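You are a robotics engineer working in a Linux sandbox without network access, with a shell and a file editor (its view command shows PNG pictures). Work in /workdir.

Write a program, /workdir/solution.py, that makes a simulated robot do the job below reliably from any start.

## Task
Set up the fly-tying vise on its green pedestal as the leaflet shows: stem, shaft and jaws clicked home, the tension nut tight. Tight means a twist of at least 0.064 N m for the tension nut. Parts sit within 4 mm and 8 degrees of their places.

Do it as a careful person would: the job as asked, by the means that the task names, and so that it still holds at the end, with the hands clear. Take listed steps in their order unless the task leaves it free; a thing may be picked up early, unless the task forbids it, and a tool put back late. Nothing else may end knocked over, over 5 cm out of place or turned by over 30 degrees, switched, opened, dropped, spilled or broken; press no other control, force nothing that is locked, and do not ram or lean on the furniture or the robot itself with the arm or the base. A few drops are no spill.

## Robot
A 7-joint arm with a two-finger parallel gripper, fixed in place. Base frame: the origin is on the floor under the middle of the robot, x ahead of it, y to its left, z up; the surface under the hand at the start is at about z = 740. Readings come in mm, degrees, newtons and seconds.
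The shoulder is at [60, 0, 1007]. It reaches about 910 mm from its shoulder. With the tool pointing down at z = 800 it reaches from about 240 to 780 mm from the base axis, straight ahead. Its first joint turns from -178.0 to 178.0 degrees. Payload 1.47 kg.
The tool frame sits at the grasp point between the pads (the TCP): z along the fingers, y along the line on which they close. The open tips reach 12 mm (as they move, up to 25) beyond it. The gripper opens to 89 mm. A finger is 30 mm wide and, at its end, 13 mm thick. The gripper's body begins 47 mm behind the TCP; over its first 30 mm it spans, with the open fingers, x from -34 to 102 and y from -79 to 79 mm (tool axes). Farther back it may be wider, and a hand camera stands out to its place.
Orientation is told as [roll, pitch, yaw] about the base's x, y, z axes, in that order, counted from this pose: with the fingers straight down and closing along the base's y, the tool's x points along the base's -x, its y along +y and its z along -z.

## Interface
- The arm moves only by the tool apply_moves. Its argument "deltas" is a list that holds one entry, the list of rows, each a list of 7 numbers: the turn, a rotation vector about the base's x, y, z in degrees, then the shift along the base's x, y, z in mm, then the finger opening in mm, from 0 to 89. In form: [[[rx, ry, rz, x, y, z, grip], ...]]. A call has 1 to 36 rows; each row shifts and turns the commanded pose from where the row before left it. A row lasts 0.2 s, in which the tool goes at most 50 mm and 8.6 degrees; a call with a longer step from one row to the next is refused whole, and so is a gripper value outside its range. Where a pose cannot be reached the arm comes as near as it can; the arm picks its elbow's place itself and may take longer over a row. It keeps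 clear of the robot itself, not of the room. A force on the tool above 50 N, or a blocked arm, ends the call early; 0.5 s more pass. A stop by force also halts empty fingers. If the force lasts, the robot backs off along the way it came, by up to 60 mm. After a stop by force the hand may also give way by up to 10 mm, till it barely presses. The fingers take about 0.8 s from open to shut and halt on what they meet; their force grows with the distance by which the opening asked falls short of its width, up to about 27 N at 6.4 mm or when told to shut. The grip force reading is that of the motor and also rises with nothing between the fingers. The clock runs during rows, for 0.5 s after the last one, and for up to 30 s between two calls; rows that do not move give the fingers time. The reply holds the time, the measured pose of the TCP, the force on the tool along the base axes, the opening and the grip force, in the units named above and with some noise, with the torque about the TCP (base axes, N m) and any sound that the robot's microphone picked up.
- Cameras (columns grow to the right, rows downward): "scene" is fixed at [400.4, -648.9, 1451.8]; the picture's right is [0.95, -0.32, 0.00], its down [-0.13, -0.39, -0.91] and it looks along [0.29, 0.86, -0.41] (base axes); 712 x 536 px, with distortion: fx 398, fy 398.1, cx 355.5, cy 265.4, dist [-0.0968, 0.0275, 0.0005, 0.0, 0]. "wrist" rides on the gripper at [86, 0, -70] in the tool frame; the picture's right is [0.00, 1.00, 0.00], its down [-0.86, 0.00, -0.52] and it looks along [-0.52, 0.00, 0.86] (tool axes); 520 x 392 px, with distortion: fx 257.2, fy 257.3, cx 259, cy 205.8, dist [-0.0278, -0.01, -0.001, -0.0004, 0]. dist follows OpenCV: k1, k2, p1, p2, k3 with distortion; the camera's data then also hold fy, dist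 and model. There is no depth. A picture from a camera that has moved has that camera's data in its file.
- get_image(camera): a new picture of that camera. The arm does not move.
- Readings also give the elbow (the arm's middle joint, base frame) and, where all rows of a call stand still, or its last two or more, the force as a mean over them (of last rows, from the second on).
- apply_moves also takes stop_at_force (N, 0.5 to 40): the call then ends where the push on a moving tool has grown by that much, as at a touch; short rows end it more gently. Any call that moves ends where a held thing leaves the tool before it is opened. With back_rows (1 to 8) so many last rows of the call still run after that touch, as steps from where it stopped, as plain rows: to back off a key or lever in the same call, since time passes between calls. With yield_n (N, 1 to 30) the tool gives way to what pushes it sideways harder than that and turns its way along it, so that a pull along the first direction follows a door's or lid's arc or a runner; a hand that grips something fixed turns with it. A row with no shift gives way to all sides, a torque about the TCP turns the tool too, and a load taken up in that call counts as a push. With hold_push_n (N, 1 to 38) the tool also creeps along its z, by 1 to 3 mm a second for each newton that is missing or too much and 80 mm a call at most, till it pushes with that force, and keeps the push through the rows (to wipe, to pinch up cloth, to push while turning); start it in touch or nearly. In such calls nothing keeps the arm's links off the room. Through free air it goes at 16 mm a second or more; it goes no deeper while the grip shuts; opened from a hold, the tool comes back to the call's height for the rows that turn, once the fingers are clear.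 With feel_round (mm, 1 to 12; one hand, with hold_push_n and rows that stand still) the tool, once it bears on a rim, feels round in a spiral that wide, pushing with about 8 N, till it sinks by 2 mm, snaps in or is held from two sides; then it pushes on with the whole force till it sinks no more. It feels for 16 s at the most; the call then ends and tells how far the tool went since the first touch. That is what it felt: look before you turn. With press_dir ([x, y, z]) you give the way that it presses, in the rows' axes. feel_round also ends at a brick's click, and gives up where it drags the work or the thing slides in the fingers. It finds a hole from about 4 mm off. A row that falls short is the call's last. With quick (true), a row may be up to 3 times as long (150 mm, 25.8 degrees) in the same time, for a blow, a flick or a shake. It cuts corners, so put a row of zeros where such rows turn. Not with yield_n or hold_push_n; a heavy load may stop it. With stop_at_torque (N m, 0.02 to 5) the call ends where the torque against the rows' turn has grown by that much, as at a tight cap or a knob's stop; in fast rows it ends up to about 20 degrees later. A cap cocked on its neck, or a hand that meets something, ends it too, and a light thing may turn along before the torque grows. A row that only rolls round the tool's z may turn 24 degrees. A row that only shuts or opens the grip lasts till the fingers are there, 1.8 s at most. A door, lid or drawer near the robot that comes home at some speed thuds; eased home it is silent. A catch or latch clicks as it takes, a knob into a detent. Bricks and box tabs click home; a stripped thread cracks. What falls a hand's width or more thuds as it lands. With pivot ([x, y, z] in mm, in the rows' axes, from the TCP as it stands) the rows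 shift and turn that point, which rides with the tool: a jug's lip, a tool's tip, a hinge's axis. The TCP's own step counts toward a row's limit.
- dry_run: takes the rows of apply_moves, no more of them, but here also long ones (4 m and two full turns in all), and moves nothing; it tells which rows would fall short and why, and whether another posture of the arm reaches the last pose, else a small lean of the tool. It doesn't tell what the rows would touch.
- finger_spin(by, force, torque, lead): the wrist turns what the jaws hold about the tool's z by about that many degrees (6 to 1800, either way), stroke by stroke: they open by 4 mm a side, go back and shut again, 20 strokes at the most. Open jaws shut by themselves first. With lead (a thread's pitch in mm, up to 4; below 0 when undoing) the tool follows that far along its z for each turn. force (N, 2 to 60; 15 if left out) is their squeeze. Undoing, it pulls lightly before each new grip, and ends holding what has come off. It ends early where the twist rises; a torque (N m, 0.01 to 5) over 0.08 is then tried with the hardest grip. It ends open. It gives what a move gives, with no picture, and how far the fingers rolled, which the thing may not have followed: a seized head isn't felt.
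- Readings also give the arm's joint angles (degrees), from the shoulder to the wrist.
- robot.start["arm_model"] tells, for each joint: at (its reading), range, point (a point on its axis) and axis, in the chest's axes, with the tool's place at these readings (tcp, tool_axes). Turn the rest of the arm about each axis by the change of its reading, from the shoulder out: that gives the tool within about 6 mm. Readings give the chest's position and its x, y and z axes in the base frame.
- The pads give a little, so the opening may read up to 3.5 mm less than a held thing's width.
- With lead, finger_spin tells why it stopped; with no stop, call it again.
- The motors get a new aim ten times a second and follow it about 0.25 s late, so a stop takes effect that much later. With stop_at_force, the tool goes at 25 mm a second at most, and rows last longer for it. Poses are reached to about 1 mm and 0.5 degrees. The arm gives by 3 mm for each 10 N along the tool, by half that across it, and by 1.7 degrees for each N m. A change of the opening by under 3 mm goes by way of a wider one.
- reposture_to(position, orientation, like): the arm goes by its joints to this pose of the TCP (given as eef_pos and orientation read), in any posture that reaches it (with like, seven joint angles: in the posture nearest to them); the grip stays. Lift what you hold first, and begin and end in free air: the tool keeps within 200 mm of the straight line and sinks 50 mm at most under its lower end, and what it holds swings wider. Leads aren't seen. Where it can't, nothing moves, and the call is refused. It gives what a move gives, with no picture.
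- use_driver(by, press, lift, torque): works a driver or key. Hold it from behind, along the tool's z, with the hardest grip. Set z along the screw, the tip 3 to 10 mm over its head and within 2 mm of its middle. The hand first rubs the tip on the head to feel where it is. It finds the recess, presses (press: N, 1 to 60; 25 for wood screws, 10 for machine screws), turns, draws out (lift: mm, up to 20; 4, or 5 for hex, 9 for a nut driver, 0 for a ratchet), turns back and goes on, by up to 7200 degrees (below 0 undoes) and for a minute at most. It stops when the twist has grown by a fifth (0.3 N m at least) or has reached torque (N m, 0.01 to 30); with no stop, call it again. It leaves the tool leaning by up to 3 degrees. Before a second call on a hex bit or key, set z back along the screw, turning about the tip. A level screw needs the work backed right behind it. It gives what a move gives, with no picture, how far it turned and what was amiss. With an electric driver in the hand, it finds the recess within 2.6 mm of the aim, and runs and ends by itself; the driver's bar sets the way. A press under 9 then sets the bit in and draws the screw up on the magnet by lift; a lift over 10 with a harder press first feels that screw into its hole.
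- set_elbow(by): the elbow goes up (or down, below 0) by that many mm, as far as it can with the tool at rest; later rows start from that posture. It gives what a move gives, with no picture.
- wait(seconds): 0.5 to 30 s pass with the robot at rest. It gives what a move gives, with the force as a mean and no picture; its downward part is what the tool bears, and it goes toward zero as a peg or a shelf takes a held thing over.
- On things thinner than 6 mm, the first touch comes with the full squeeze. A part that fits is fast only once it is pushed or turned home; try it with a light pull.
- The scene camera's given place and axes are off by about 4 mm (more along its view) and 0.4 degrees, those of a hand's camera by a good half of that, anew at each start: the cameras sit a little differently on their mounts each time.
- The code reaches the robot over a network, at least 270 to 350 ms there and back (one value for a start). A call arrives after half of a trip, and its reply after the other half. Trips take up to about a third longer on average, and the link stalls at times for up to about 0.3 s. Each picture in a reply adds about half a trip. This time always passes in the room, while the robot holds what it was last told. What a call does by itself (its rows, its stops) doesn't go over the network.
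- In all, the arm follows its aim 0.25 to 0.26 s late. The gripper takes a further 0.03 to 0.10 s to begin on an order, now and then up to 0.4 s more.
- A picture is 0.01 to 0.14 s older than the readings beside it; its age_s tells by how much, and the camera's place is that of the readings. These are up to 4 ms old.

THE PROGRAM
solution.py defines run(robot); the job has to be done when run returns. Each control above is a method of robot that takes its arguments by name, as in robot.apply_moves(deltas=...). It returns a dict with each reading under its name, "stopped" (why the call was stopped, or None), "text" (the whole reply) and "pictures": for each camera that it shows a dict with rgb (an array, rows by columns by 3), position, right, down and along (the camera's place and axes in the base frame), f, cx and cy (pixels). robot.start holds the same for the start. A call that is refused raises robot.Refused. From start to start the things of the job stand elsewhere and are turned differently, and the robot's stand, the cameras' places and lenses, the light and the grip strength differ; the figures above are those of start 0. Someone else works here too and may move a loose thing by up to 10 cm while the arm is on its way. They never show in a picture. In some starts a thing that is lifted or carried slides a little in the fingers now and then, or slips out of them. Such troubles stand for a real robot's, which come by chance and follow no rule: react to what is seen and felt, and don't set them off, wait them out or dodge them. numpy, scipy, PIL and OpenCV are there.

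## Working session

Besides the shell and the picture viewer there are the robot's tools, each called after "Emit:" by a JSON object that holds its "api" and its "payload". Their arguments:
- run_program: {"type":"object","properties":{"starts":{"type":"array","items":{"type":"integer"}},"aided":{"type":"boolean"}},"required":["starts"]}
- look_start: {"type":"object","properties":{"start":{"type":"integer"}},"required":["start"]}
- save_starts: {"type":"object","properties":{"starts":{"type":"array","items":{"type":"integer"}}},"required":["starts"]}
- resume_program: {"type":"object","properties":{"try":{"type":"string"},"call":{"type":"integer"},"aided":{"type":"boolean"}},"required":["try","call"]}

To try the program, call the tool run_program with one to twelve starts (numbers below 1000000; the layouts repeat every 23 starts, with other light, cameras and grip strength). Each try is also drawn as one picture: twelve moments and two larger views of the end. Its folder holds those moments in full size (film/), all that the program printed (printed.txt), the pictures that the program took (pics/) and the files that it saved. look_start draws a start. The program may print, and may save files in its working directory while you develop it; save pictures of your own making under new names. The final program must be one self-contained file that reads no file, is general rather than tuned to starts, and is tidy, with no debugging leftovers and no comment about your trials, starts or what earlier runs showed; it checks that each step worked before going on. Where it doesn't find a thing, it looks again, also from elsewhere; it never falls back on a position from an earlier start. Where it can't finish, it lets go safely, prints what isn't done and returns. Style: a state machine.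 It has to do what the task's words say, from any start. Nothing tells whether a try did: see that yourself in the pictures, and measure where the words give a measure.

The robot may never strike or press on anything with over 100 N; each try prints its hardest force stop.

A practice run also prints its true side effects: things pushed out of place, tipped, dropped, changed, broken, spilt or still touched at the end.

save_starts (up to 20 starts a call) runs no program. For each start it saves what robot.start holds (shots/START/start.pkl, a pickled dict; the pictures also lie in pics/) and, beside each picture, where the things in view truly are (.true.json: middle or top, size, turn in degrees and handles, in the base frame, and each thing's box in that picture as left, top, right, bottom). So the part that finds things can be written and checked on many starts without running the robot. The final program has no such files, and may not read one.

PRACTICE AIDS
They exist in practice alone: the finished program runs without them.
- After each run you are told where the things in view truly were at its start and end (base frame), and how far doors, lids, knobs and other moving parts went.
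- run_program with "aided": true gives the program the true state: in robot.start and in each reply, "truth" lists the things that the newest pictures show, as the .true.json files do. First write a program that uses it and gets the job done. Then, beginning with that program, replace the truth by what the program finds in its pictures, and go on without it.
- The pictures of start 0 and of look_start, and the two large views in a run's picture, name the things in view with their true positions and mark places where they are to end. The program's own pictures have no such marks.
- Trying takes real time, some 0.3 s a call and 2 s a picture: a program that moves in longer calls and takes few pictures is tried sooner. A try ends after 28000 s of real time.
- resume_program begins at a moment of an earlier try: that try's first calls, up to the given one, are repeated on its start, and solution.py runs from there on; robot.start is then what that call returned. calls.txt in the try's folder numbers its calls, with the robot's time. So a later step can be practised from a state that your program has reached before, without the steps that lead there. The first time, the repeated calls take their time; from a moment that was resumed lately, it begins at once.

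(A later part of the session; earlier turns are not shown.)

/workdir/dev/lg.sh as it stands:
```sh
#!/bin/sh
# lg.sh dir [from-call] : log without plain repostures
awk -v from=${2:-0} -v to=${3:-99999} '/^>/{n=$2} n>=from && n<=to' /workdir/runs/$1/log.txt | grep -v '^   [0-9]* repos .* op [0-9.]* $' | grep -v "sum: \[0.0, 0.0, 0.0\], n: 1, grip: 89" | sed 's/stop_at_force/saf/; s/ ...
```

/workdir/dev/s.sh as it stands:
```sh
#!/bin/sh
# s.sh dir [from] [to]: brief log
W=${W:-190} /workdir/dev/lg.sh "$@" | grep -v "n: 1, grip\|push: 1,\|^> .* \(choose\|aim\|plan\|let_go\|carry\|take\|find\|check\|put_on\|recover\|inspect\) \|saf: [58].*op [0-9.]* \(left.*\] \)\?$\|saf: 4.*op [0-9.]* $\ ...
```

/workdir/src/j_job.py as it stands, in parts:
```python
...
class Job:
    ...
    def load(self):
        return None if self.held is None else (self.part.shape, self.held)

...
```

```bash
cd /workdir && cat src/h_grasp.py src/i_drag.py
```

```text
# ---------------------------------------------------------------------------
# Planning how a part gets from where it lies to where it is wanted.
# ---------------------------------------------------------------------------

PAD_CHAMFER = 2.0
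FIRM = 2.2      # a grasp that costs more only serves to lay a part down again


@dataclass(eq=False)
class Grasp:
    tool: np.ndarray        # the tool's pose in the part's frame
    width: float
    cost: float
    fitting: bool           # whether the part may be put on with it


@cache
def grasps(part):
    """All ways to hold the part, the best first."""
    found = []
    leans = (0, 5, 10, 17, 25, 33, 45, 60, 75, 90, 120, 150)
    for pinch, lean in product(part.pinches, {sign * lean for lean in leans for sign in (1, -1)} | {180}):
        line = np.linspace(pinch.start, pinch.end, 41)
        length, tip = norm(line[-1] - line[0]), tip_reach(pinch.width)
        boxes, margins = hand_boxes(pinch.width + 2.8), SHUT_MARGINS[:, None]
        approach = rotation(pinch.across * lean) @ pinch.approach
        axes = frame(approach, np.cross(pinch.across, approach))
        local = line @ axes
        for aside, beyond in product((0, 5, -5, 9, -9, 12, -12, 14, -14), (12, 6, 2, -0.3, -1.2, -3, -6, -10)):
            origin = vec(local[20, 0] - aside, local[20, 1], local[:, 2].max() + beyond - tip)
            behind_tip = origin[2] + tip - local[:, 2]
            held = length * np.mean((np.abs(local[:, 0] - origin[0]) < 14.5) & (behind_tip > PAD_CHAMFER)
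                                    & (behind_tip < 38))
            tool = pose(axes @ origin, axes)
            if held < pinch.least or (box_distances(boxes, apply(inverse(tool), part.shape.cloud)) < margins).any():
                continue
            cost = (pinch.cost + abs(lean) / 60 + abs(aside) / 30 + abs(beyond + 1.2) / 40
                    + 1.5 * max(0, 1 - held / min(length - 3.2, 16)))
            fitting = cost < FIRM if part.spare is None else (lean % 180, aside, -beyond) == (0, 0, part.spare)
            found += [Grasp(tool @ turn(Z, half), pinch.width, cost, fitting) for half in (0, 180)[:1 + part.spins % 2]]
    return sorted(found, key=lambda grasp: grasp.cost)


@dataclass
class Transfer:
    grasp: Grasp
    at: np.ndarray          # the part's pose now, and
    goal: np.ndarray        # its pose then, both as the grasp takes it
    way: np.ndarray
    depth: float
    above: np.ndarray       # the posture from which the hand comes down
    before: np.ndarray      # the posture from which the part goes on
    short: float            # how far short of its goal the hand has to let go
    cost: float


def reachable(world, tool, others):
    """The cost of a pose, and the posture at the first of the others, if the
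    arm can go straight between it and each of them."""
    there, found = world.posture(tool), []
    for other in others if there else ():
        found.append(world.posture(other, there[0], 20.0))
        if not found[-1] or np.abs(found[-1][0] - there[0]).max() > 42:
            return None
    return there and (there[1], found[0][0])


def pick_posture(world, tool, width, pull):
    """The cost of grasping with this pose, and the posture that starts it."""
    if tool[2, 2] > 0.02 or abs(tool[2, 1]) > 0.6:
        return None
    opening, room = min(width + FINGER_PLAY, WIDE_OPEN), 2.0
    for stop in [tool @ shift(0, 0, -back) for back in (0, 12, 28, LIFT)]:
        if (room := min(room, world.hand_room(stop, opening))) < 0:
            return None
    found = reachable(world, tool, [tool @ shift(0, 0, -LIFT), shift(pull + LIFT * Z) @ tool])
    return found and (found[0] + (2 - room) / 4, found[1])


def place_posture(world, tool, width, way, depth, shorts):
    """The cost of putting a part on along way, the posture that starts it, and
    how far short of home the part must be let go."""
    if tool[2, 2] > 0.3:
        return None
    opening = min(width + FINGER_PLAY, WIDE_OPEN)
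    for short in shorts:
        end = shift(-short * way) @ tool
        if world.hand_room(end, opening) >= 0 and world.hand_room(end, width, SHUT_MARGINS) >= 0:
            stops = [shift(-back * way) @ tool for back in np.linspace(depth + 30, short, 5)[:-1]]
            stops += [end @ shift(0, 0, -back) for back in (25, LIFT)]
            found = all(world.hand_room(stop, opening) >= 0 for stop in stops) and reachable(
                world, end, [stops[0], stops[-1]])
            return (found[0] + short / 40, found[1], short) if found else None
    return None


def picks(world, part, grasp):
    """The ways to take the part with this grasp: cost, first posture and the part's pose."""
    at, without, pull = world.poses[part.name], world.without(part.name), world.pull(part.name)
    for twin in part.twins:
        tool = at @ twin @ grasp.tool
        found = pick_posture(world, tool, grasp.width, pull)
        if found and all(without.hand_room(shift(pull + up * Z) @ tool, grasp.width, SHUT_MARGINS) >= 0
                         for up in (0, 15, 30, LIFT)):
            yield *found, at @ twin


def can_lift(world, part):
    raised = shift(world.pull(part.name) + LIFT * Z) @ world.poses[part.name]
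    return world.without(part.name).load_room(part.shape, raised) >= 0


def can_take(world, part):
    return can_lift(world, part) and any(any(picks(world, part, grasp)) for grasp in grasps(part))


def plan_transfer(world, part, goals, way, depth, shorts, choice, enough):
    """The best of the grasps that suits both where the part lies and one of
    the goals; the search ends once a plan costs less than enough. A part that
    is not in the world is in the hand already."""
    best, without, in_hand = None, world.without(part.name), part.name not in world.poses
    for grasp in choice if in_hand or can_lift(world, part) else ():
        if best and best.cost < max(grasp.cost + 0.3, enough):
            break
        starts = [(0, np.zeros(7), None)] if in_hand else list(picks(world, part, grasp))
        ends = [(*found, goal) for goal in (goals if starts else ())
                if (found := place_posture(without, goal @ grasp.tool, grasp.width, way, depth, shorts))]
        for start, end in product(starts, ends):
            cost = grasp.cost + (start[0] + end[0]) / 2 + abs(start[1][6] - end[1][6]) / 1500
            if not best or cost < best.cost:
                best = Transfer(grasp, start[2], end[3], way, depth, start[1], end[1], end[2], cost)
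    return best


def plan_fitting(world, part, choice, enough=0.0):
    """A transfer of the part to its place on the vise."""
    goal, way = world.goal(part)
    shorts = range(0, 32, 4) if part.depth > 60 else (0, 1.5, 3)
    return plan_transfer(world, part, [goal @ twin for twin in part.twins], way, part.depth, shorts,
                         [grasp for grasp in choice if grasp.fitting], enough)


def free_poses(world, part, up, avoid, count=8):
    """Roomy places within easy reach for the part to rest in, away from the
    pedestal at any of the poses to avoid."""
    rest = resting_poses(part, [up])[0]
    others = KDTree(np.vstack([world.cloud((part.name,)), world.border])[:, :2])
    vise = KDTree(np.vstack([apply(at, PEDESTAL.cloud) for at in avoid])[:, :2])
    ahead, rated = bearing(avoid[0][:3, 3] - SHOULDER), []
    for reach, side, yaw in RANDOM.uniform((330, -55, 0), (620, 55, 360), (600, 3)):
        spot = SHOULDER + reach * heading(ahead + side)
        spot[2] = world.level(spot[None])[0]
        at = shift(spot) @ turn(Z, yaw) @ rest
        points = apply(at, part.shape.cloud[::4])[:, :2]
        room = min(others.query(points)[0].min(), vise.query(points)[0].min() - 70, 45)
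        if room > 12 and world.on_table(spot):
            rated.append((room - abs(reach - 480) / 15, at))
    return [at for _, at in sorted(rated, key=lambda pair: -pair[0])[:count]]


def plan_parking(world, part, choice, avoid):
    """A transfer that lays the part down where it is easier to take. One that
    is in the hand is laid down any way up if need be."""
    ups = [Z] if part.name not in HOLDERS or part.name == NUT else []
    others = [part.ups[k] for k in 1 + RANDOM.permutation(len(part.ups) - 1)]
    if part.name in world.poses:
        ups += sorted(others, key=lambda up: world.poses[part.name][2, :3] @ up > 0.9)
    else:
        ups += others + [-choice[0].tool[:3, 2]]
    for up in ups:
        rests = [at @ twin for at in free_poses(world, part, up, avoid, 3 if part.spins > 4 else 8)
                 for twin in part.twins]
        shorts = (0, 1.5) if np.ptp(part.shape.cloud @ up) > 14 else (0, 2, 4, 7)
        transfer = plan_transfer(world, part, rests, -Z, 0, range(0, 21, 3) if up is ups[-1] else shorts, choice, 2)
        if transfer:
            return transfer
    return None


def can_place(world, part):
    return bool(plan_fitting(world.without(part.name), part, grasps(part), np.inf))


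def blocker(world, part, able, spot):
    """The loose part near the spot without which the hand would be able to move this one."""
    def distance(name):
        return norm(apply(world.poses[name], PARTS[name].mark) - spot)
    others = [name for name in PARTS if name in world.poses and name not in (part.name, *world.mounted)]
    return next((name for name in sorted(others, key=distance)[:4] if able(world.without(name), part)), None)
# ---------------------------------------------------------------------------
# Planning how to slide the pedestal so that the hand can reach both ends of
# the shaft. It is too heavy to lift; pulled sideways at a handle, it swings
# about a point on the far side of its middle.
# ---------------------------------------------------------------------------


@dataclass(eq=False)
class Handle:
    spot: np.ndarray        # where the finger tips go
    across: np.ndarray
    width: float

    @property
    def outward(self):
        return unit(self.spot * (1, 1, 0))

    def swing(self, angle):
        return turn(Z, angle, -105 * self.outward)

    def tools(self):
        return [pose(self.spot + tip_reach(self.width) * Z, frame(-Z, side * np.cross(self.across, Z)))
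                for side in (1, -1)]


AT_SOCKET = Handle(vec(*SOCKET[:2], 19), Y, 21.8)
AT_RING = Handle(vec(*RING[:2], 17.4), unit(np.cross(Z, RING)), 25.6)
DRAGS = ([(handle, handle.swing(angle)) for handle in (AT_SOCKET, AT_RING) for angle in (6, -6)]
         + [(AT_SOCKET, shift(step * AT_SOCKET.outward)) for step in (12, -12)])


@cache
def level_strain(reach, angle):
    """The strain of a level hand at the shaft's nut end, with the pedestal so
    far from the shoulder and turned so far from its line."""
    pedestal = shift(SHOULDER[0] + reach, 0, TABLE) @ turn(Z, angle)
    found = [reachable(World(), tool, [tool @ shift(0, 0, -60)]) for side in (Z, -Z)
             for tool in [pedestal @ pose(AXLE + 50 * X, frame(-X, side))]]
    return min([each[0] for each in found if each] + [99])


def well_turned(at, tolerance):
    line = (at[:3, 3] - SHOULDER)[:2]
    angle = abs(wrap(bearing(at[:3, 0]) - bearing(line)))
    return all(level_strain(15 * round(norm(line) / 15), 3 * round((angle + off) / 3)) < 1.5
               for off in (-tolerance, tolerance))


def awkward_parts(world, at, names):
    """Those of the named parts that could not be put on with the pedestal there."""
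    world = world.copy()
    world.move_pedestal(at)
    for part in PARTS.values():
        if part.name not in world.mounted:
            if part.name in names and part.name in world.poses and not plan_fitting(world, part, grasps(part), np.inf):
                yield part.name
            world.mount(part.name, at @ part.goal)


def plan_drags(world):
    """The least dragging that turns the pedestal well and leaves the holders
    in reach: the steps as (handle, pose after it), and the parts in the way."""
    start = world.poses["pedestal"]
    loose = [name for name in PARTS if name in world.poses and name not in world.mounted and not world.in_holder(name)]
    held = [name for name in HOLDERS if world.in_holder(name)]
    fixed = world.copy()
    for name in loose:
        fixed.drop(name)
    clouds = [np.vstack([fixed.cloud(("pedestal", *world.mounted)), world.border])]
    clouds += [apply(world.poses[name], world.shapes[name].cloud) for name in loose]
    owners = np.repeat(np.arange(len(clouds)), [len(cloud) for cloud in clouds])
    points = np.vstack(clouds)
    keep = np.unique(np.c_[np.round(points / (6, 6, 30)), owners], axis=0, return_index=True)[1]
    keep = keep[np.linalg.norm(points[keep] - start[:3, 3], axis=1) < 420]
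    points, owners = points[keep], owners[keep]

    def clearances(at, handle):
        local = apply(inverse(at), points)
        beside = np.linalg.norm(np.maximum(np.abs(local[:, :2]) - PEDESTAL_SIZE[:2] / 2, 0), axis=1)
        hand = np.linalg.norm(local[:, :2] - handle.spot[:2], axis=1) - 80
        return np.where(local[:, 2] > 70, hand, beside)

    queue, visited, refused = [(0.0, 0, start, [], frozenset())], set(), []
    while queue and len(visited) < 40000 and len(refused) < 15:
        cost, _, at, steps, touched = heapq.heappop(queue)
        if well_turned(at, 12 if steps else 6) and not any(
                np.less(gap(at, other), (25, 10)).all() for other, _ in refused):
            plan = steps, [loose[owner - 1] for owner in touched]
            if not any(awkward_parts(fixed, at, held)):
                return plan
            refused.append((at, plan))
        for handle, motion in DRAGS:
            there = at @ motion
            key = (*np.round(there[:2, 3] / 8), round(bearing(there[:3, 0]) / 3), handle)
            if key in visited:
                continue
            visited.add(key)
            distances, before = clearances(there, handle), clearances(at, handle)
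            room = distances[owners == 0].min(initial=99)
            if room >= min(12, before[owners == 0].min(initial=99) + 0.5):
                now = touched | set(owners[(distances < 14) & (owners > 0)])
                more = 1 + 3 * (not steps or steps[-1][0] is not handle) + 10 * len(now - touched) + max(0, 22 - room) / 6
                heapq.heappush(queue, (cost + more, len(visited), there, steps + [(handle, there)], now))
    return refused[0][1] if refused else ([], [])
```

```bash
cd /workdir && grep -n "sight plate\|sight arm" runs/040_start3/log.txt | grep measure | head -30; ls runs/040_start3 | grep -v "^f0\|^ck\|^p0" ; ls runs/036_start3 | grep -i "plate\|arm"; grep -h "measure sight \(plate\|arm\)" runs/0[23]*/log.txt | grep rel | cut -c1-170 | head -50
```

```text
571: measure sight arm 0.58 moved [-0.1  0.4  0.3] [-3.1  1.9 -0.4] rel [-0.4  0.1  0.7] r[-0.8 -3.7 -0.4] err [-0.2  0.5 -0.2] 3
604: measure sight plate 0.57 moved [1.  1.6 4.1] [-0.6 -0.7  1.1] rel [-2.1  1.2 -2.3] r[ 0.1 -4.1  0.7] err [ 0.3 -0.4 -0.2] 3
933: measure sight plate 0.64 moved [2.2 1.6 3.1] [-0.9 -0.2 -1.9] rel [-2.5  2.4 -3.5] r[-0.4 -4.5 -2.3] err [-0.   0.2 -1.3] 3
980: measure sight plate 0.60 moved [2.8 1.8 3.4] [-1.  -0.5  0.2] rel [-2.8  3.1 -3.6] r[ 0.  -4.5 -0.2] err [-0.  -0.5 -1.2] 3
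1020: measure sight plate 0.63 moved [2.1 2.9 5. ] [-0.8 -0.3  0.3] rel [-3.4  2.9 -3.2] r[-0.2 -4.4 -0.1] err [ 0.3  0.1 -0.4] 3
1063: measure sight arm 0.55 moved [ 0.8 -2.   3.2] [-0.1 -0.4  3.2] rel [-0.6  1.9 -1.5] r[-0.3 -3.7  2.8] err [-0.5 -0.7  0.3] 3
1104: measure sight plate 0.22 moved [-2.9 -0.3  8.5] [-7.  -2.9 -0.2] rel [  2.5   5.2 -10.3] r[ 4.7 -9.4  2.4] err [ 41.8 -11.7 130.3] 3
1108: measure sight plate 0.22 moved [-2.6  3.   7.2] [ 3.6  7.9 -3.5] rel [ -0.5   4.2 -11.5] r[-9.  -3.  -0.4] err [ 47.6 -13.9 129.1] 6
1136: measure sight arm 0.25 moved [0.3 0.2 0.4] [-0.3 -0.9 30.4] rel [-13.9   7.3 -37.1] r[ 1.5 -3.7 31.5] err [-16.6  11.7 -20.3] 3
calls.txt
f1134_check_tension_nut.jpg
f1146_aim_shaft.jpg
f1155_find_jaws.jpg
f1160_take_jaws.jpg
f1170_held_jaws.jpg
f1217_check_jaws.jpg
f1261_check_head.jpg
f1286_check_shaft.jpg
f1323_check_crank.jpg
f1357_check_bobbin_cradle.jpg
f1377_straighten_bobbin_cradle.jpg
f1399_straighten_bobbin_cradle.jpg
f1427_check_sight_arm.jpg
f1459_check_sight_plate.jpg
f1788_check_sight_plate.jpg
f1835_check_sight_plate.jpg
f1875_check_sight_plate.jpg
f1917_aim_sight_arm.jpg
f1920_held_sight_plate.jpg
f1946_check_pedestal.jpg
f1954_check_sight_plate.jpg
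f1960_check_sight_plate.jpg
f1975_aim_pedestal.jpg
f1987_aim_sight_arm.jpg
f2040_aim_pedestal.jpg
f2058_aim_pedestal.jpg
f2072_aim_pedestal.jpg
f2130_aim_pedestal.jpg
f2143_aim_pedestal.jpg
f2158_aim_pedestal.jpg
f2202_aim_pedestal.jpg
f2210_aim_pedestal.jpg
film
film.png
log.txt
p1954_check_sight_plate.pkl
p1960_check_sight_plate.pkl
p1987_aim_sight_arm.pkl
p2027_survey.pkl
p2040_aim_pedestal.pkl
p2058_aim_pedestal.pkl
p2072_aim_pedestal.pkl
p2115_survey.pkl
p2130_aim_pedestal.pkl
p2143_aim_pedestal.pkl
p2158_aim_pedestal.pkl
p2195_survey.pkl
p2202_aim_pedestal.pkl
p2210_aim_pedestal.pkl
pics
printed.txt
solution.py
f0519_find_sight_arm.jpg
f0523_take_sight_arm.jpg
f0531_held_sight_arm.jpg
f0558_check_sight_arm.jpg
f0568_aim_sight_arm.jpg
f0577_find_sight_plate.jpg
f0582_take_sight_plate.jpg
f0590_held_sight_plate.jpg
f0621_check_sight_plate.jpg
 measure sight arm 0.62 moved [-0.2  0.1  1.3] [-2.7  2.6  0.2] rel [ 0.2 -0.3  0.8] r[-1.3 -3.4  0.2] err [-0.9  0.1 -0.9] 3
 measure sight arm 0.60 moved [0.7 0.1 0.9] [-0.3 -0.6  0.2] rel [-0.1  0.2  1.7] r[-0.6 -3.5  0.3] err [-0.5  0.4  0.1] 3
 measure sight plate 0.59 moved [ 1.5 -0.3  2.2] [-1.   0.1  0.1] rel [-0.7  1.2 -2.6] r[-0.3 -4.5  0.5] err [ 0.2 -0.1 -1.5] 3
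```

View /workdir/runs/040_start3/f1459_check_sight_plate.jpg

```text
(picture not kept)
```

```bash
cd /workdir && sed -n 575,606p runs/040_start3/log.txt | cut -c1-220 | grep -v repos; echo ...; dev/s.sh 040_start3 1459 1800 | head -40; ls start0/pics; cat start0/pics/000_scene.true.json 2>/dev/null | head -c 600; ls shots | head -30 | tr '\n' ' '
```

```text
> 1427 choose None cpu 23
> 1427 check sight plate cpu 23
 measure pedestal 0.58 moved [-0.3  0.6 -0. ] [ 0.  -0.  -0.1]  err [-0.7  0.3 -0.2] 3
 measure sight plate 0.57 moved [1.  1.6 4.1] [-0.6 -0.7  1.1] rel [-2.1  1.2 -2.3] r[ 0.1 -4.1  0.7] err [ 0.3 -0.4 -0.2] 3
> 1459 regrip sight plate cpu 25
   1460 apply {sum: [0.0, 0.0, 0.0], n: 1, grip: 11.4} t 2575.2 [532.8, 391.4, 957.1] F [0.3, 0.2, 0.6] op 10.7 
...
> 1459 regrip sight plate cpu 25
 1467 apply {push: 4, n: 6, grip: 0.0} t 2588.8 [572.2, 378.5, 925.1] F [-0.2, -0.1, 4.1] op 2.4 left 3.8 side [-1.7 -1. 0.1] 
 1468 apply {push: 4, n: 5, grip: 0.0} t 2590.6 [572.3, 378.5, 925.1] F [-0.5, 0.1, 4.5] op 2.4 left 3.9 side [-2. -1.3 0.1] 
 1469 apply {push: 4, n: 6, grip: 0.0} t 2592.6 [572.3, 378.6, 925.1] F [0.8, -0.4, 3.6] op 2.4 left 3.9 side [-2.1 -1.3 0.1] 
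 1470 apply {push: 4, n: 6, grip: 0.0} t 2594.7 [572.3, 378.6, 925.1] F [-0.1, -0.7, 3.7] op 2.4 left 3.3 side [-1.7 -1.1 0.1] 
 .. 1745 apply {push: 4, n: 5, grip: 0.0} t 3123.2 [572.9, 379.7, 923.4] F [-0.2, -1.1, 2.6] op 2.4 left 2.4 side [-3. -1.6 0.2] 
 measure sight plate 0.64 moved [2.2 1.6 3.1] [-0.9 -0.2 -1.9] rel [-2.5 2.4 -3.5] r[-0.4 -4.5 -2.3] err [-0. 0.2 -1.3] 3
> 1788 regrip sight plate cpu 28
 1795 apply {push: 4, n: 5, grip: 0.0} t 3201.4 [572.7, 378.6, 922.1] F [-1.2, -0.6, 4.8] op 2.3 left 2.1 side [-2.4 -1.4 0.2] 
 measure sight plate 0.60 moved [2.8 1.8 3.4] [-1. -0.5 0.2] rel [-2.8 3.1 -3.6] r[ 0. -4.5 -0.2] err [-0. -0.5 -1.2] 3
000_scene.json
000_scene.png
000_wrist.json
000_wrist.png
0 1 10 11 12 13 14 15 16 17 18 19 2 20 21 22 3 4 5 6 7 8 9 
```

View /workdir/start0/pics/000_scene.png

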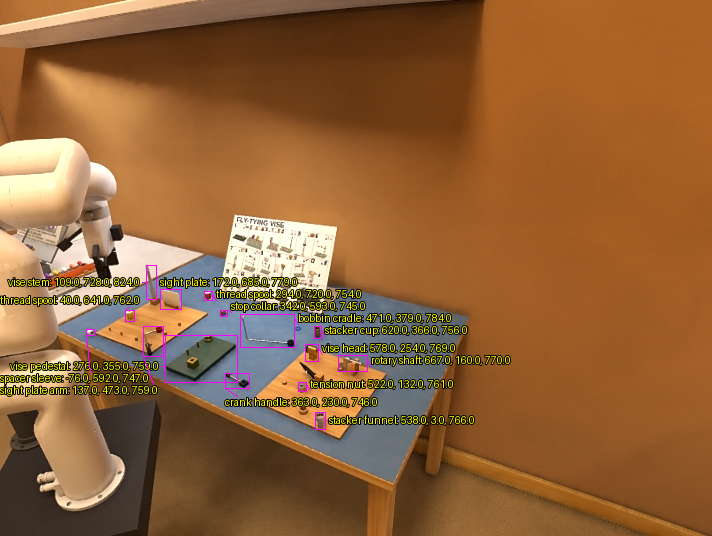

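```bash
cd /workdir && ls shots/3 shots/3/pics; python - <<'E'
import json,glob
for f in glob.glob('shots/3/pics/*scene*.true.json'):
    d=json.load(open(f))
    for t in (d if isinstance(d,list) else d.get('things',d)):
        print(str(t)[:260])
E
ls dev/*.png dev/*.jpg 2>/dev/null | head -40; cat dev/leaf.py
```

```text
shots/3:
pics
start.pkl

shots/3/pics:
000_scene.json
000_scene.png
000_scene.true.json
000_wrist.json
000_wrist.png
000_wrist.true.json
{'name': 'vise pedestal', 'centre': [484.0, 348.0, 759.0], 'size': [170.0, 110.0, 38.0], 'yaw': -115.0, 'tilt': 0, 'foot_top_z': [740.0, 778.0], 'box': [247, 202, 308, 291]}
{'name': 'thread spool', 'centre': [85.0, 608.0, 754.0], 'size': [20.0, 20.0, 29.0], 'yaw': 56.0, 'tilt': 0, 'foot_top_z': [740.0, 769.0], 'box': [512, 273, 531, 285]}
{'name': 'thread spool', 'centre': [345.0, 498.0, 762.0], 'size': [20.0, 20.0, 29.0], 'yaw': 65.0, 'tilt': 0, 'foot_top_z': [748.0, 777.0], 'box': [371, 279, 384, 292]}
{'name': 'stacker cup', 'centre': [469.0, 131.0, 756.0], 'size': [18.0, 18.0, 32.0], 'yaw': -133.0, 'tilt': 0, 'foot_top_z': [740.0, 772.0], 'box': [235, 138, 251, 155]}
{'name': 'stacker funnel', 'centre': [435.0, 170.0, 758.0], 'size': [20.0, 20.0, 36.0], 'yaw': -108.0, 'tilt': 0, 'foot_top_z': [740.0, 776.0], 'box': [257, 146, 272, 163]}
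{'name': 'stop collar', 'centre': [150.0, 707.0, 745.0], 'size': [20.0, 20.0, 10.0], 'yaw': 122.0, 'tilt': 0, 'foot_top_z': [740.0, 750.0], 'box': [507, 334, 521, 346]}
{'name': 'bobbin cradle', 'centre': [349.0, 236.0, 784.0], 'size': [154.0, 30.0, 94.0], 'yaw': 98.0, 'tilt': 3, 'foot_top_z': [733.0, 835.0], 'box': [282, 111, 343, 202]}
{'name': 'spacer sleeve', 'centre': [221.0, 602.0, 756.0], 'size': [15.0, 15.0, 16.0], 'yaw': -40.0, 'tilt': 0, 'foot_top_z': [748.0, 764.0], 'box': [454, 303, 466, 312]}
{'name': 'sight plate arm', 'centre': [46.0, 431.0, 751.0], 'size': [127.0, 60.0, 23.0], 'yaw': -44.0, 'tilt': 3, 'foot_top_z': [738.0, 764.0], 'box': [465, 169, 525, 217]}
{'name': 'sight plate', 'centre': [307.0, 609.0, 779.0], 'size': [84.0, 2.0, 62.0], 'yaw': -50.0, 'tilt': 0, 'foot_top_z': [748.0, 810.0], 'box': [400, 321, 453, 345]}
{'name': 'vise head', 'centre': [666.0, 199.0, 769.0], 'size': [25.0, 42.0, 30.0], 'yaw': -139.0, 'tilt': 90, 'foot_top_z': [748.0, 790.0], 'box': [148, 206, 173, 224]}
{'name': 'friction washer', 'centre': [696.0, -51.0, 750.0], 'size': [18.0, 18.0, 4.0], 'yaw': 148.0, 'tilt': 0, 'foot_top_z': [748.0, 752.0], 'box': [115, 119, 124, 129]}
{'name': 'crank handle', 'centre': [750.0, 197.0, 750.0], 'size': [18.0, 77.0, 13.0], 'yaw': 103.0, 'tilt': 8, 'foot_top_z': [739.0, 762.0], 'box': [114, 222, 145, 251]}
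{'name': 'vise stem', 'centre': [251.0, 660.0, 824.0], 'size': [13.0, 13.0, 152.0], 'yaw': -50.0, 'tilt': 0, 'foot_top_z': [748.0, 900.0], 'box': [460, 339, 502, 362]}
{'name': 'rotary shaft', 'centre': [751.0, 102.0, 770.0], 'size': [15.0, 45.0, 84.0], 'yaw': -139.0, 'tilt': 90, 'foot_top_z': [748.0, 793.0], 'box': [84, 179, 136, 207]}
{'name': 'tension nut', 'centre': [606.0, 79.0, 761.0], 'size': [20.0, 20.0, 10.0], 'yaw': -49.0, 'tilt': 180, 'foot_top_z': [756.0, 766.0], 'box': [166, 147, 179, 159]}
dev/m_scene0.png
dev/m_scene1.png
dev/m_wrist0.png
dev/m_wrist1.png
dev/v.png
dev/v2.png
from lib import *
import glob
ps=[loadpic(f) for f in sorted(glob.glob('../runs/004_start1/pics/*_wrist.png'))][1:]
a=np.array([550,522,740.]); b=np.array([836,219,740.]); ex=(b-a)/np.linalg.norm(b-a); n=np.array([-ex[1],ex[0],0]); up=np.cos(np.radians(30))*np.array([0,0,1.])+np.sin(np.radians(30))*n
s=3.4; o=a+up*300
acc=0;W=0
for p in ps:
    u,v=np.meshgrid(np.arange(int(420*s))/s,np.arange(int(300*s))/s)
    X=o+u[...,None]*ex-v[...,None]*up
    uv=proj(p,X.reshape(-1,3)).reshape(u.shape+(2,)).astype(np.float32)
    d=(X-p['position'])@p['along']
    ok=(uv[...,0]>2)&(uv[...,0]<517)&(uv[...,1]>2)&(uv[...,1]<250)&(d>0)&(np.linalg.norm(X-p['position'],axis=2)<1.8*d)
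    w=ok*(100/np.maximum(np.linalg.norm(X-p['position'],axis=2),1))**30+1e-40
    im=cv2.remap(p['rgb'],uv[...,0],uv[...,1],cv2.INTER_CUBIC)
    acc=acc+im*w[...,None];W=W+w
cv2.imwrite('v.png',(acc/W[...,None]).astype(np.uint8)[:,:,::-1])
```

```bash
cd /workdir/dev && OMP_NUM_THREADS=1 python leaf.py && python -c "
import cv2; im=cv2.imread('v.png'); print(im.shape)"
```

```text
(1020, 1428, 3)
```

View /workdir/dev/v.png

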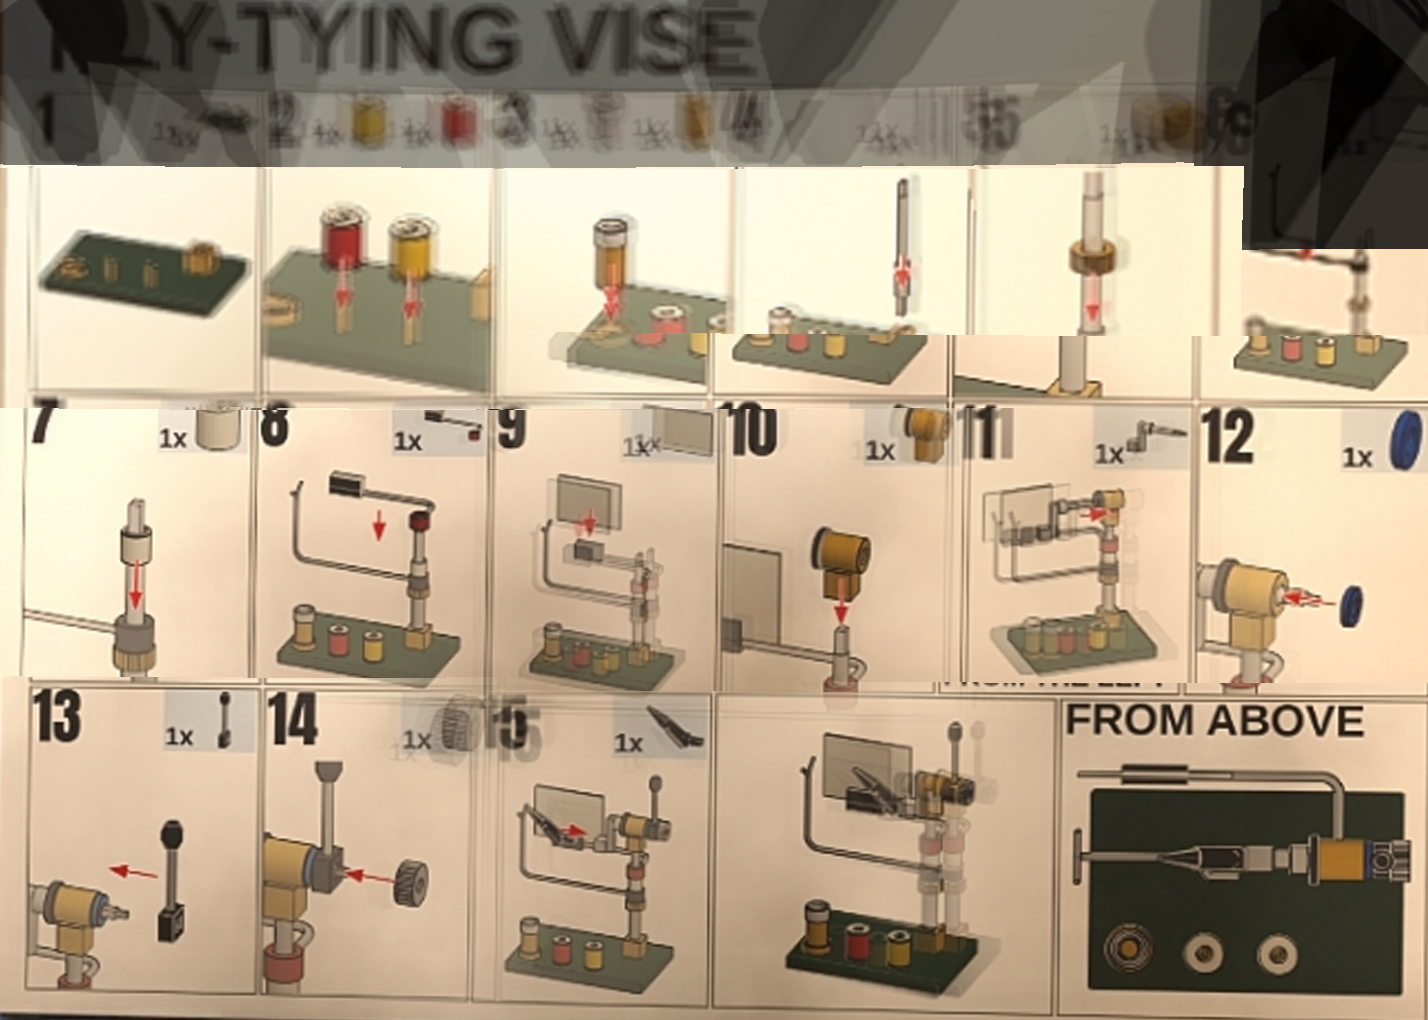

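```bash
cd /workdir && for d in $(grep -l "put_on sight plate" runs/*/log.txt); do echo $d; grep -A7 "put_on sight plate" $d | head -8 | sed 's/  */ /g' | cut -c1-170; done | head -60; grep -A14 "put_on tension nut" runs/040_start3/log.txt | sed 's/  */ /g'| cut -c1-170; grep -B6 -A12 "tighten tension nut" runs/040_start3/log.txt | sed 's/  */ /g'| cut -c1-300
```

```text
runs/036_start3/log.txt
> 591 put_on sight plate cpu 57
 592 apply {hold_push_n: 4, sum: [0.0, 0.0, 0.0], n: 19, grip: 0.0} t 1040.2 [570.1, 376.2, 924.8] F [-0.4, -0.3, 3.3] op 2.3 left 2.8 side [-0.4 -0.1 0. ] 
 593 apply {hold_push_n: 4, sum: [0.0, 0.0, 0.0], n: 5, grip: 0.0} t 1042.1 [570.3, 375.8, 924.8] F [0.1, 0.5, 4.1] op 2.3 left 2.2 side [-0.5 -0.2 0. ] 
> 593 let_go sight plate cpu 57
 594 apply {hold_push_n: 1, sum: [0.0, 0.0, 0.0], n: 4, grip: 0.0} t 1043.7 [570.3, 375.8, 924.9] F [0.0, 0.2, 2.0] op 2.3 left 2.5 side [-1.2 0.5 0. ] 
 595 apply {sum: [0.0, 0.0, 0.0], n: 1, grip: 11.4} t 1045.0 [570.1, 375.8, 924.5] F [0.4, -0.2, -0.1] op 10.9 
 596 apply {stop_at_force: 8, sum: [1.3, 2.5, 44.9], n: 9, grip: 11.4} t 1047.6 [570.7, 379.0, 969.7] F [-0.7, 0.6, 0.1] op 10.9 
> 596 check sight plate cpu 57
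runs/040_start3/log.txt
> 1466 put_on sight plate cpu 25
 1467 apply {hold_push_n: 4, sum: [0.0, 0.0, 0.0], n: 6, grip: 0.0} t 2588.8 [572.2, 378.5, 925.1] F [-0.2, -0.1, 4.1] op 2.4 left 3.8 side [-1.7 -1. 0.1] 
 1468 apply {hold_push_n: 4, sum: [0.0, 0.0, 0.0], n: 5, grip: 0.0} t 2590.6 [572.3, 378.5, 925.1] F [-0.5, 0.1, 4.5] op 2.4 left 3.9 side [-2. -1.3 0.1] 
 1469 apply {hold_push_n: 4, sum: [0.0, 0.0, 0.0], n: 6, grip: 0.0} t 2592.6 [572.3, 378.6, 925.1] F [0.8, -0.4, 3.6] op 2.4 left 3.9 side [-2.1 -1.3 0.1] 
 1470 apply {hold_push_n: 4, sum: [0.0, 0.0, 0.0], n: 6, grip: 0.0} t 2594.7 [572.3, 378.6, 925.1] F [-0.1, -0.7, 3.7] op 2.4 left 3.3 side [-1.7 -1.1 0.1] 
 1471 apply {hold_push_n: 4, sum: [0.0, 0.0, 0.0], n: 5, grip: 0.0} t 2596.5 [572.4, 378.6, 925.0] F [-0.3, 0.0, 4.0] op 2.4 left 3.4 side [-2.1 -1.3 0.1] 
 1472 apply {hold_push_n: 4, sum: [0.0, 0.0, 0.0], n: 5, grip: 0.0} t 2598.4 [572.4, 378.6, 925.0] F [0.3, -0.4, 3.6] op 2.4 left 3.4 side [-2.1 -1.3 0.1] 
 1473 apply {hold_push_n: 4, sum: [0.0, 0.0, 0.0], n: 5, grip: 0.0} t 2600.2 [572.4, 378.6, 925.0] F [-0.2, 0.1, 3.3] op 2.4 left 3.4 side [-2.1 -1.3 0.1] 
> 895 put_on tension nut cpu 3
 896 apply {hold_push_n: 3, sum: [0.0, 0.0, 0.0], n: 8, grip: 0.0} t 1534.2 [467.2, 235.7, 918.5] F [0.8, -0.4, -1.3] op 21.7 left 7.8 side [ 0.6 -0.2 -0.4] 
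 897 apply {hold_push_n: 3, sum: [0.0, 0.0, 0.0], n: 5, grip: 0.0} t 1536.1 [468.8, 236.1, 918.3] F [-1.9, -2.1, 3.4] op 21.7 left 7.0 side [-0.6 0.2 -0.1] 
 898 apply {hold_push_n: 3, sum: [0.0, 0.0, 0.0], n: 5, grip: 0.0} t 1537.9 [468.9, 236.0, 918.3] F [-1.8, -1.6, 2.2] op 21.7 left 7.0 side [-0.7 0.2 -0.1] 
 899 apply {hold_push_n: 3, sum: [0.0, 0.0, 0.0], n: 5, grip: 0.0} t 1539.7 [468.8, 236.1, 918.3] F [-0.8, -2.6, 2.1] op 21.7 left 7.1 side [-0.6 0.2 0.1] 
 900 apply {hold_push_n: 3, sum: [0.0, 0.0, 0.0], n: 5, grip: 0.0} t 1541.6 [468.8, 236.1, 918.3] F [-0.3, -2.5, 3.2] op 21.7 left 7.1 side [-0.6 0.2 0.1] 
 901 apply {hold_push_n: 3, sum: [0.0, 0.0, 0.0], n: 5, grip: 0.0} t 1543.4 [468.9, 236.1, 918.2] F [-0.5, -2.6, 2.8] op 21.7 left 7.1 side [-0.6 0.2 0.1] 
 902 apply {hold_push_n: 3, sum: [0.0, 0.0, 0.0], n: 5, grip: 0.0} t 1545.2 [468.9, 236.1, 918.2] F [-0.5, -2.4, 2.8] op 21.7 left 7.1 side [-0.6 0.2 0.1] 
 903 apply {hold_push_n: 3, sum: [0.0, 0.0, 0.0], n: 5, grip: 0.0} t 1547.0 [468.9, 236.1, 918.2] F [-0.4, -2.2, 3.5] op 21.7 left 7.1 side [-0.6 0.2 0.1] 
 904 apply {hold_push_n: 3, sum: [0.0, 0.0, 0.0], n: 5, grip: 0.0} t 1548.8 [468.9, 236.1, 918.2] F [0.6, -1.5, 2.7] op 21.7 left 7.1 side [-0.6 0.2 0.1] 
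 905 apply {hold_push_n: 3, sum: [0.0, 0.0, 0.0], n: 5, grip: 0.0} t 1550.7 [469.3, 236.0, 918.3] F [-2.0, -3.8, 3.6] op 21.7 left 7.0 side [-1.2 0.4 -0.3] 
 906 apply {hold_push_n: 3, sum: [0.0, 0.0, 0.0], n: 4, grip: 0.0} t 1552.3 [469.0, 236.1, 918.2] F [-0.4, -2.0, 2.5] op 21.7 left 6.7 side [-0.2 0.1 -0.3] 
 907 apply {hold_push_n: 3, sum: [0.0, 0.0, 0.0], n: 4, grip: 0.0} t 1554.0 [469.1, 236.0, 918.2] F [-0.7, -2.9, 2.1] op 21.7 left 7.1 side [-0.6 0.2 0.1] 
 908 apply {hold_push_n: 3, sum: [0.0, 0.0, 0.0], n: 5, grip: 0.0} t 1555.8 [469.0, 236.1, 918.2] F [-1.3, -2.7, 1.7] op 21.7 left 6.7 side [-0.3 0.1 -0.3] 
 909 apply {hold_push_n: 3, sum: [0.0, 0.0, 0.0], n: 4, grip: 0.0} t 1557.5 [469.0, 236.0, 918.2] F [-0.5, -2.7, 2.6] op 21.7 left 6.7 side [-0.3 0.1 -0.3] 
 1089 apply {hold_push_n: 3, sum: [0.0, 0.0, 0.0], n: 4, grip: 0.0} t 1856.3 [469.0, 236.6, 918.8] F [-0.1, -3.0, 0.5] op 20.6 left 6.2 side [-1.1 0.4 0.2] 
 1090 apply {hold_push_n: 3, sum: [0.0, 0.0, 0.0], n: 4, grip: 0.0} t 1857.9 [469.0, 236.6, 918.8] F [-0.9, -1.7, 1.5] op 20.6 left 6.2 side [-1.1 0.4 0.2] 
 1091 apply {hold_push_n: 3, sum: [0.0, 0.0, 0.0], n: 4, grip: 0.0} t 1859.7 [469.0, 236.6, 918.8] F [-1.4, -2.8, 0.8] op 20.6 left 6.2 side [-1.1 0.4 0.2] 
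 1092 apply {hold_push_n: 3, sum: [0.0, 0.0, 0.0], n: 4, grip: 0.0} t 1861.3 [469.0, 236.6, 918.8] F [-0.9, -2.7, 2.0] op 20.6 left 6.2 side [-1.1 0.4 0.2] 
 1093 apply {hold_push_n: 3, sum: [0.0, 0.0, 0.0], n: 4, grip: 0.0} t 1863.0 [469.0, 236.6, 918.8] F [-0.5, -2.0, 1.6] op 20.6 left 6.2 side [-1.1 0.4 0.2] 
 1094 apply {hold_push_n: 3, sum: [0.0, 0.0, 0.0], n: 4, grip: 0.0} t 1864.6 [469.0, 236.7, 918.8] F [-0.1, -3.0, 0.5] op 20.6 left 5.8 side [-0.5 0.2 0.2] 
> 1094 tighten tension nut cpu 4
 1095 finge {by: 540, force: 15, torque: 0.15, lead: 1} t 1901.4 [470.0, 237.8, 919.5] F [-0.5, -0.3, 0.6] op 31.5 fingers rolled: 540.0 | strokes: 5
 1096 repos t 1902.5 [468.7, 238.7, 917.4] F [-0.2, 0.9, -0.7] op 31.5 
 1097 finge {by: 540, force: 15, torque: 0.15, lead: 1} t 1939.7 [470.6, 238.8, 919.8] F [-1.5, 0.7, 0.3] op 31.5 fingers rolled: 540.0 | strokes: 5
 1098 repos t 1940.8 [469.1, 240.6, 918.7] F [0.2, 1.0, 0.4] op 31.5 
 1099 finge {by: 540, force: 15, torque: 0.15, lead: 1} t 1978.1 [472.4, 241.5, 918.6] F [-1.1, 0.2, 0.0] op 31.5 fingers rolled: 540.0 | strokes: 5
 1100 repos t 1979.2 [470.8, 241.0, 917.9] F [0.5, -0.3, 0.6] op 31.5 
 1101 finge {by: 540, force: 15, torque: 0.15, lead: 1} t 2022.8 [471.8, 241.9, 920.1] F [0.1, 0.6, -0.2] op 31.8 fingers rolled: 494.0 | strokes: 6 | stopped: the twist at the wrist rose to the torque asked for
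 1102 apply {stop_at_force: 8, sum: [-15.4, -42.3, 0.6], n: 10, grip: 31.8} t 2025.6 [455.5, 199.4, 920.4] F [-0.9, 0.3, 0.9] op 31.8 
> 1102 check tension nut cpu 4
 1103 repos t 2027.2 [455.6, 201.2, 970.2] F [0.0, 0.7, 0.1] op 31.8 
 1104 repos t 2028.5 [456.5, 200.0, 1030.0] F [-0.1, -0.3, -0.6] op 31.8 
 1105 repos t 2029.8 [540.6, 191.5, 992.1] F [0.2, -0.2, 0.0] op 31.8 
```

```bash
cd /workdir && dev/s.sh 040_start3 1835 1990 | head -60
```

```text
> 1835 regrip sight plate cpu 30
 1842 apply {push: 4, n: 4, grip: 0.0} t 3277.7 [573.0, 377.2, 923.7] F [-1.1, -1.0, 4.5] op 2.5 left 2.3 side [-2.7 -1.9 0.2] 
 measure sight plate 0.63 moved [2.1 2.9 5. ] [-0.8 -0.3 0.3] rel [-3.4 2.9 -3.2] r[-0.2 -4.4 -0.1] err [ 0.3 0.1 -0.4] 3
> 1875 regrip sight plate cpu 32
 1882 apply {push: 4, n: 7, grip: 0.0} t 3344.5 [571.3, 379.0, 923.6] F [1.1, 0.4, 3.8] op 2.6 left 5.4 side [-1.8 -2.6 0.1] 
 1883 apply {push: 4, feel_round: 2.5, n: 9, grip: 0.0} t 3361.5 [573.0, 379.3, 923.9] F [-0.7, -1.1, 3.1] op 2.6 left 4.4 side [-2.4 -3.3 0.2] the tool went since the first touch: [2.0, 
 1884 apply {push: 4, n: 6, grip: 0.0} t 3363.5 [573.1, 379.2, 923.9] F [-0.6, -0.6, 3.3] op 2.6 left 4.8 side [-3.2 -2.7 0.2] 
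 1885 apply {push: 4, feel_round: 4, n: 9, grip: 0.0} t 3380.5 [569.0, 377.6, 924.0] F [0.5, 1.3, 1.9] op 2.6 left 5.2 side [ 1.6 -1.1 -0.1] the tool went since the first touch: [-4.9, -1.
 .. 1889 apply {push: 4, n: 5, grip: 0.0} t 3403.9 [565.2, 371.0, 923.5] F [1.2, 1.1, 4.8] op 2.6 left 4.7 side [ 4.3 5.3 -0.5] 
! SETBACK 1889 put_on sight plate it sticks 4.7 mm short of its place
 measure sight arm 0.55 moved [ 0.8 -2. 3.2] [-0.1 -0.4 3.2] rel [-0.6 1.9 -1.5] r[-0.3 -3.7 2.8] err [-0.5 -0.7 0.3] 3
 plan fit g0.0 c0.0 lean -1/4 short 0 w 2.4 [ 0. 0. 65.8] r[ 0. 180. 0.] 0s
 1921 repos t 3452.6 [565.8, 379.9, 936.3] F [0.1, 0.2, 4.3] op 2.6 FORCE
 1922 apply {push: 4, n: 14, grip: 0.0} t 3456.3 [566.1, 379.7, 936.0] F [-0.9, 0.6, 4.4] op 2.6 left 15.6 side [ 1.7 -1.4 -0.7] 
 1923 apply {push: 4, feel_round: 2.5, n: 9, grip: 0.0} t 3473.3 [564.8, 378.7, 935.7] F [1.2, 1.1, 3.7] op 2.6 left 15.1 side [ 3.4 -0.7 -0.8] the tool went since the first touch: [-1.3, 
 1924 apply {push: 4, n: 14, grip: 0.0} t 3477.0 [563.3, 379.3, 936.6] F [0.7, -1.2, 4.6] op 2.6 left 15.2 side [ 3.8 -1. -0.8] 
 1925 apply {push: 4, feel_round: 4, n: 9, grip: 0.0} t 3486.3 [559.5, 376.6, 905.5] F [-1.1, -0.3, 0.7] op 2.6 left -14.9 side [ 7.8 -4.5 0.7] the tool went since the first touch: [-4.5,
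 measure sight plate 0.22 moved [-2.9 -0.3 8.5] [-7. -2.9 -0.2] rel [ 2.5 5.2 -10.3] r[ 4.7 -9.4 2.4] err [ 41.8 -11.7 130.3] 3
 measure sight plate 0.22 moved [-2.6 3. 7.2] [ 3.6 7.9 -3.5] rel [ -0.5 4.2 -11.5] r[-9. -3. -0.4] err [ 47.6 -13.9 129.1] 6
! SETBACK 1960 check sight plate it is not on the vise
 measure pedestal 0.41 moved [ 0.1 -1. 0. ] [-0. 0. -1.] err [ 0.5 -2.2 -1.5] 3
 measure pedestal 0.41 moved [ 2.1 -3. 0. ] [-0. 0. 0.9] err [ 0.5 -2.2 -1.5] 3
 1982 repos t 3569.0 [543.9, 347.2, 925.7] F [-4.2, 1.7, 18.9] op 90.2 ELBOW 15 [35. 41. -1. 65. 2. 88. 6.] FORCE
 measure sight arm 0.25 moved [0.3 0.2 0.4] [-0.3 -0.9 30.4] rel [-13.9 7.3 -37.1] r[ 1.5 -3.7 31.5] err [-16.6 11.7 -20.3] 3
! SETBACK 1987 aim sight plate the sight arm is not where it was
> 1988 survey sight plate cpu 39
 stock 15 missing [] True
```

```bash
cd /workdir && grep -l "finge" runs/*/log.txt runs/*/printed.txt 2>/dev/null; grep -l finger_spin runs/*/calls.txt; for d in $(grep -l "finger_spin" runs/*/calls.txt); do echo $d; grep -B4 "finger_spin" $d | cut -c1-200 | head -14; done | head -70; sed -n '/put_on tension nut/,/tighten/p' runs/040_start3/log.txt | awk 'NR%14==0' | sed 's/  */ /g' | cut -c1-170
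```

```text
runs/029_start1/log.txt
runs/030_start1/log.txt
runs/036_start6/log.txt
runs/040_start3/log.txt
runs/028_start1/printed.txt
runs/029_start1/printed.txt
runs/030_start1/printed.txt
runs/036_start6/printed.txt
runs/028_start1/calls.txt
runs/029_start1/calls.txt
runs/030_start1/calls.txt
runs/031_start1/calls.txt
runs/032_start1/calls.txt
runs/033_start1/calls.txt
runs/040_start3/calls.txt
runs/028_start1/calls.txt
620 1193.6 s reposture_to
621 1193.9 s get_image
622 1195.3 s reposture_to
623 1198.5 s apply_moves
624 1226.1 s finger_spin
625 1226.4 s get_image
626 1254.0 s finger_spin
627 1254.4 s get_image
628 1282.4 s finger_spin
629 1282.7 s get_image
630 1310.3 s finger_spin
runs/029_start1/calls.txt
620 1193.6 s reposture_to
621 1193.9 s get_image
622 1195.3 s reposture_to
623 1198.5 s apply_moves
624 1226.1 s finger_spin
625 1226.3 s get_image
626 1253.9 s finger_spin
627 1254.2 s get_image
628 1281.8 s finger_spin
629 1282.1 s get_image
630 1309.5 s finger_spin
631 1309.6 s get_image
632 1311.2 s wait
633 1312.6 s reposture_to
runs/030_start1/calls.txt
620 1193.6 s reposture_to
621 1193.9 s get_image
622 1195.3 s reposture_to
623 1198.5 s apply_moves
624 1226.1 s finger_spin
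625 1226.4 s get_image
626 1254.0 s finger_spin
627 1254.4 s get_image
628 1282.4 s finger_spin
629 1282.7 s get_image
630 1310.3 s finger_spin
631 1309.6 s get_image
632 1311.2 s wait
633 1312.6 s reposture_to
runs/031_start1/calls.txt
620 1193.6 s reposture_to
621 1193.9 s get_image
622 1195.3 s reposture_to
623 1198.5 s apply_moves
624 1226.1 s finger_spin
625 1226.4 s get_image
626 1254.0 s finger_spin
627 1254.4 s get_image
628 1282.4 s finger_spin
629 1282.7 s get_image
630 1310.3 s finger_spin
631 1309.6 s get_image
632 1311.2 s wait
633 1312.6 s reposture_to
runs/032_start1/calls.txt
620 1193.6 s reposture_to
621 1193.9 s get_image
622 1195.3 s reposture_to
623 1198.5 s apply_moves
624 1226.1 s finger_spin
625 1226.4 s get_image
626 1254.0 s finger_spin
627 1254.4 s get_image
628 1282.4 s finger_spin
629 1282.7 s get_image
630 1310.3 s finger_spin
631 1309.6 s get_image
 908 apply {hold_push_n: 3, sum: [0.0, 0.0, 0.0], n: 5, grip: 0.0} t 1555.8 [469.0, 236.1, 918.2] F [-1.3, -2.7, 1.7] op 21.7 left 6.7 side [-0.3 0.1 -0.3] 
 922 apply {hold_push_n: 3, sum: [0.0, 0.0, 0.0], n: 5, grip: 0.0} t 1580.9 [469.0, 236.1, 918.1] F [-1.4, -2.3, 2.6] op 21.7 left 7.1 side [-0.6 0.2 0.2] 
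 936 apply {hold_push_n: 3, sum: [0.0, 0.0, 0.0], n: 4, grip: 0.0} t 1604.4 [468.9, 236.2, 918.2] F [-1.2, -3.3, 2.6] op 21.7 left 6.6 side [-0.6 0.2 0.1] 
 950 apply {hold_push_n: 3, sum: [0.0, 0.0, 0.0], n: 4, grip: 0.0} t 1627.4 [468.9, 236.2, 918.2] F [-1.1, -2.6, 2.7] op 21.2 left 6.6 side [-0.7 0.3 -0.3] 
 964 apply {hold_push_n: 3, sum: [0.0, 0.0, 0.0], n: 4, grip: 0.0} t 1650.4 [468.9, 236.3, 918.2] F [-0.6, -3.2, 2.8] op 21.2 left 6.6 side [-0.6 0.2 0.1] 
 978 apply {hold_push_n: 3, sum: [0.0, 0.0, 0.0], n: 4, grip: 0.0} t 1673.2 [468.9, 236.3, 918.2] F [0.1, -2.1, 2.2] op 21.2 left 6.6 side [-0.6 0.2 0.1] 
 992 apply {hold_push_n: 3, sum: [0.0, 0.0, 0.0], n: 4, grip: 0.0} t 1696.6 [468.9, 236.4, 918.2] F [-1.1, -2.2, 2.2] op 21.2 left 6.5 side [-0.6 0.2 0.1] 
 1006 apply {hold_push_n: 3, sum: [0.0, 0.0, 0.0], n: 4, grip: 0.0} t 1719.7 [468.9, 236.4, 918.1] F [-0.9, -2.9, 2.7] op 21.2 left 6.5 side [-0.6 0.2 0.2] 
 1020 apply {hold_push_n: 3, sum: [0.0, 0.0, 0.0], n: 4, grip: 0.0} t 1742.6 [468.9, 236.5, 918.1] F [-0.2, -2.2, 2.2] op 21.2 left 6.5 side [-0.5 0.2 0.2] 
 1034 apply {hold_push_n: 3, sum: [0.0, 0.0, 0.0], n: 4, grip: 0.0} t 1765.8 [468.8, 236.6, 918.1] F [-0.5, -3.1, 2.5] op 21.2 left 6.6 side [-0.1 0. 0.4] 
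 1048 apply {hold_push_n: 3, sum: [0.0, 0.0, 0.0], n: 4, grip: 0.0} t 1788.9 [468.8, 236.6, 918.1] F [-2.1, -2.5, 2.7] op 21.2 left 6.5 side [-0.5 0.2 0.2] 
 1062 apply {hold_push_n: 3, sum: [0.0, 0.0, 0.0], n: 4, grip: 0.0} t 1811.9 [469.1, 236.6, 918.0] F [-1.4, -3.1, 2.7] op 21.2 left 6.4 side [-0.5 0.2 0.4] 
 1076 apply {hold_push_n: 3, sum: [0.0, 0.0, 0.0], n: 4, grip: 0.0} t 1835.0 [469.1, 236.6, 918.0] F [-0.6, -2.4, 2.8] op 21.2 left 6.4 side [-0.5 0.2 0.4] 
 1090 apply {hold_push_n: 3, sum: [0.0, 0.0, 0.0], n: 4, grip: 0.0} t 1857.9 [469.0, 236.6, 918.8] F [-0.9, -1.7, 1.5] op 20.6 left 6.2 side [-1.1 0.4 0.2] 
```

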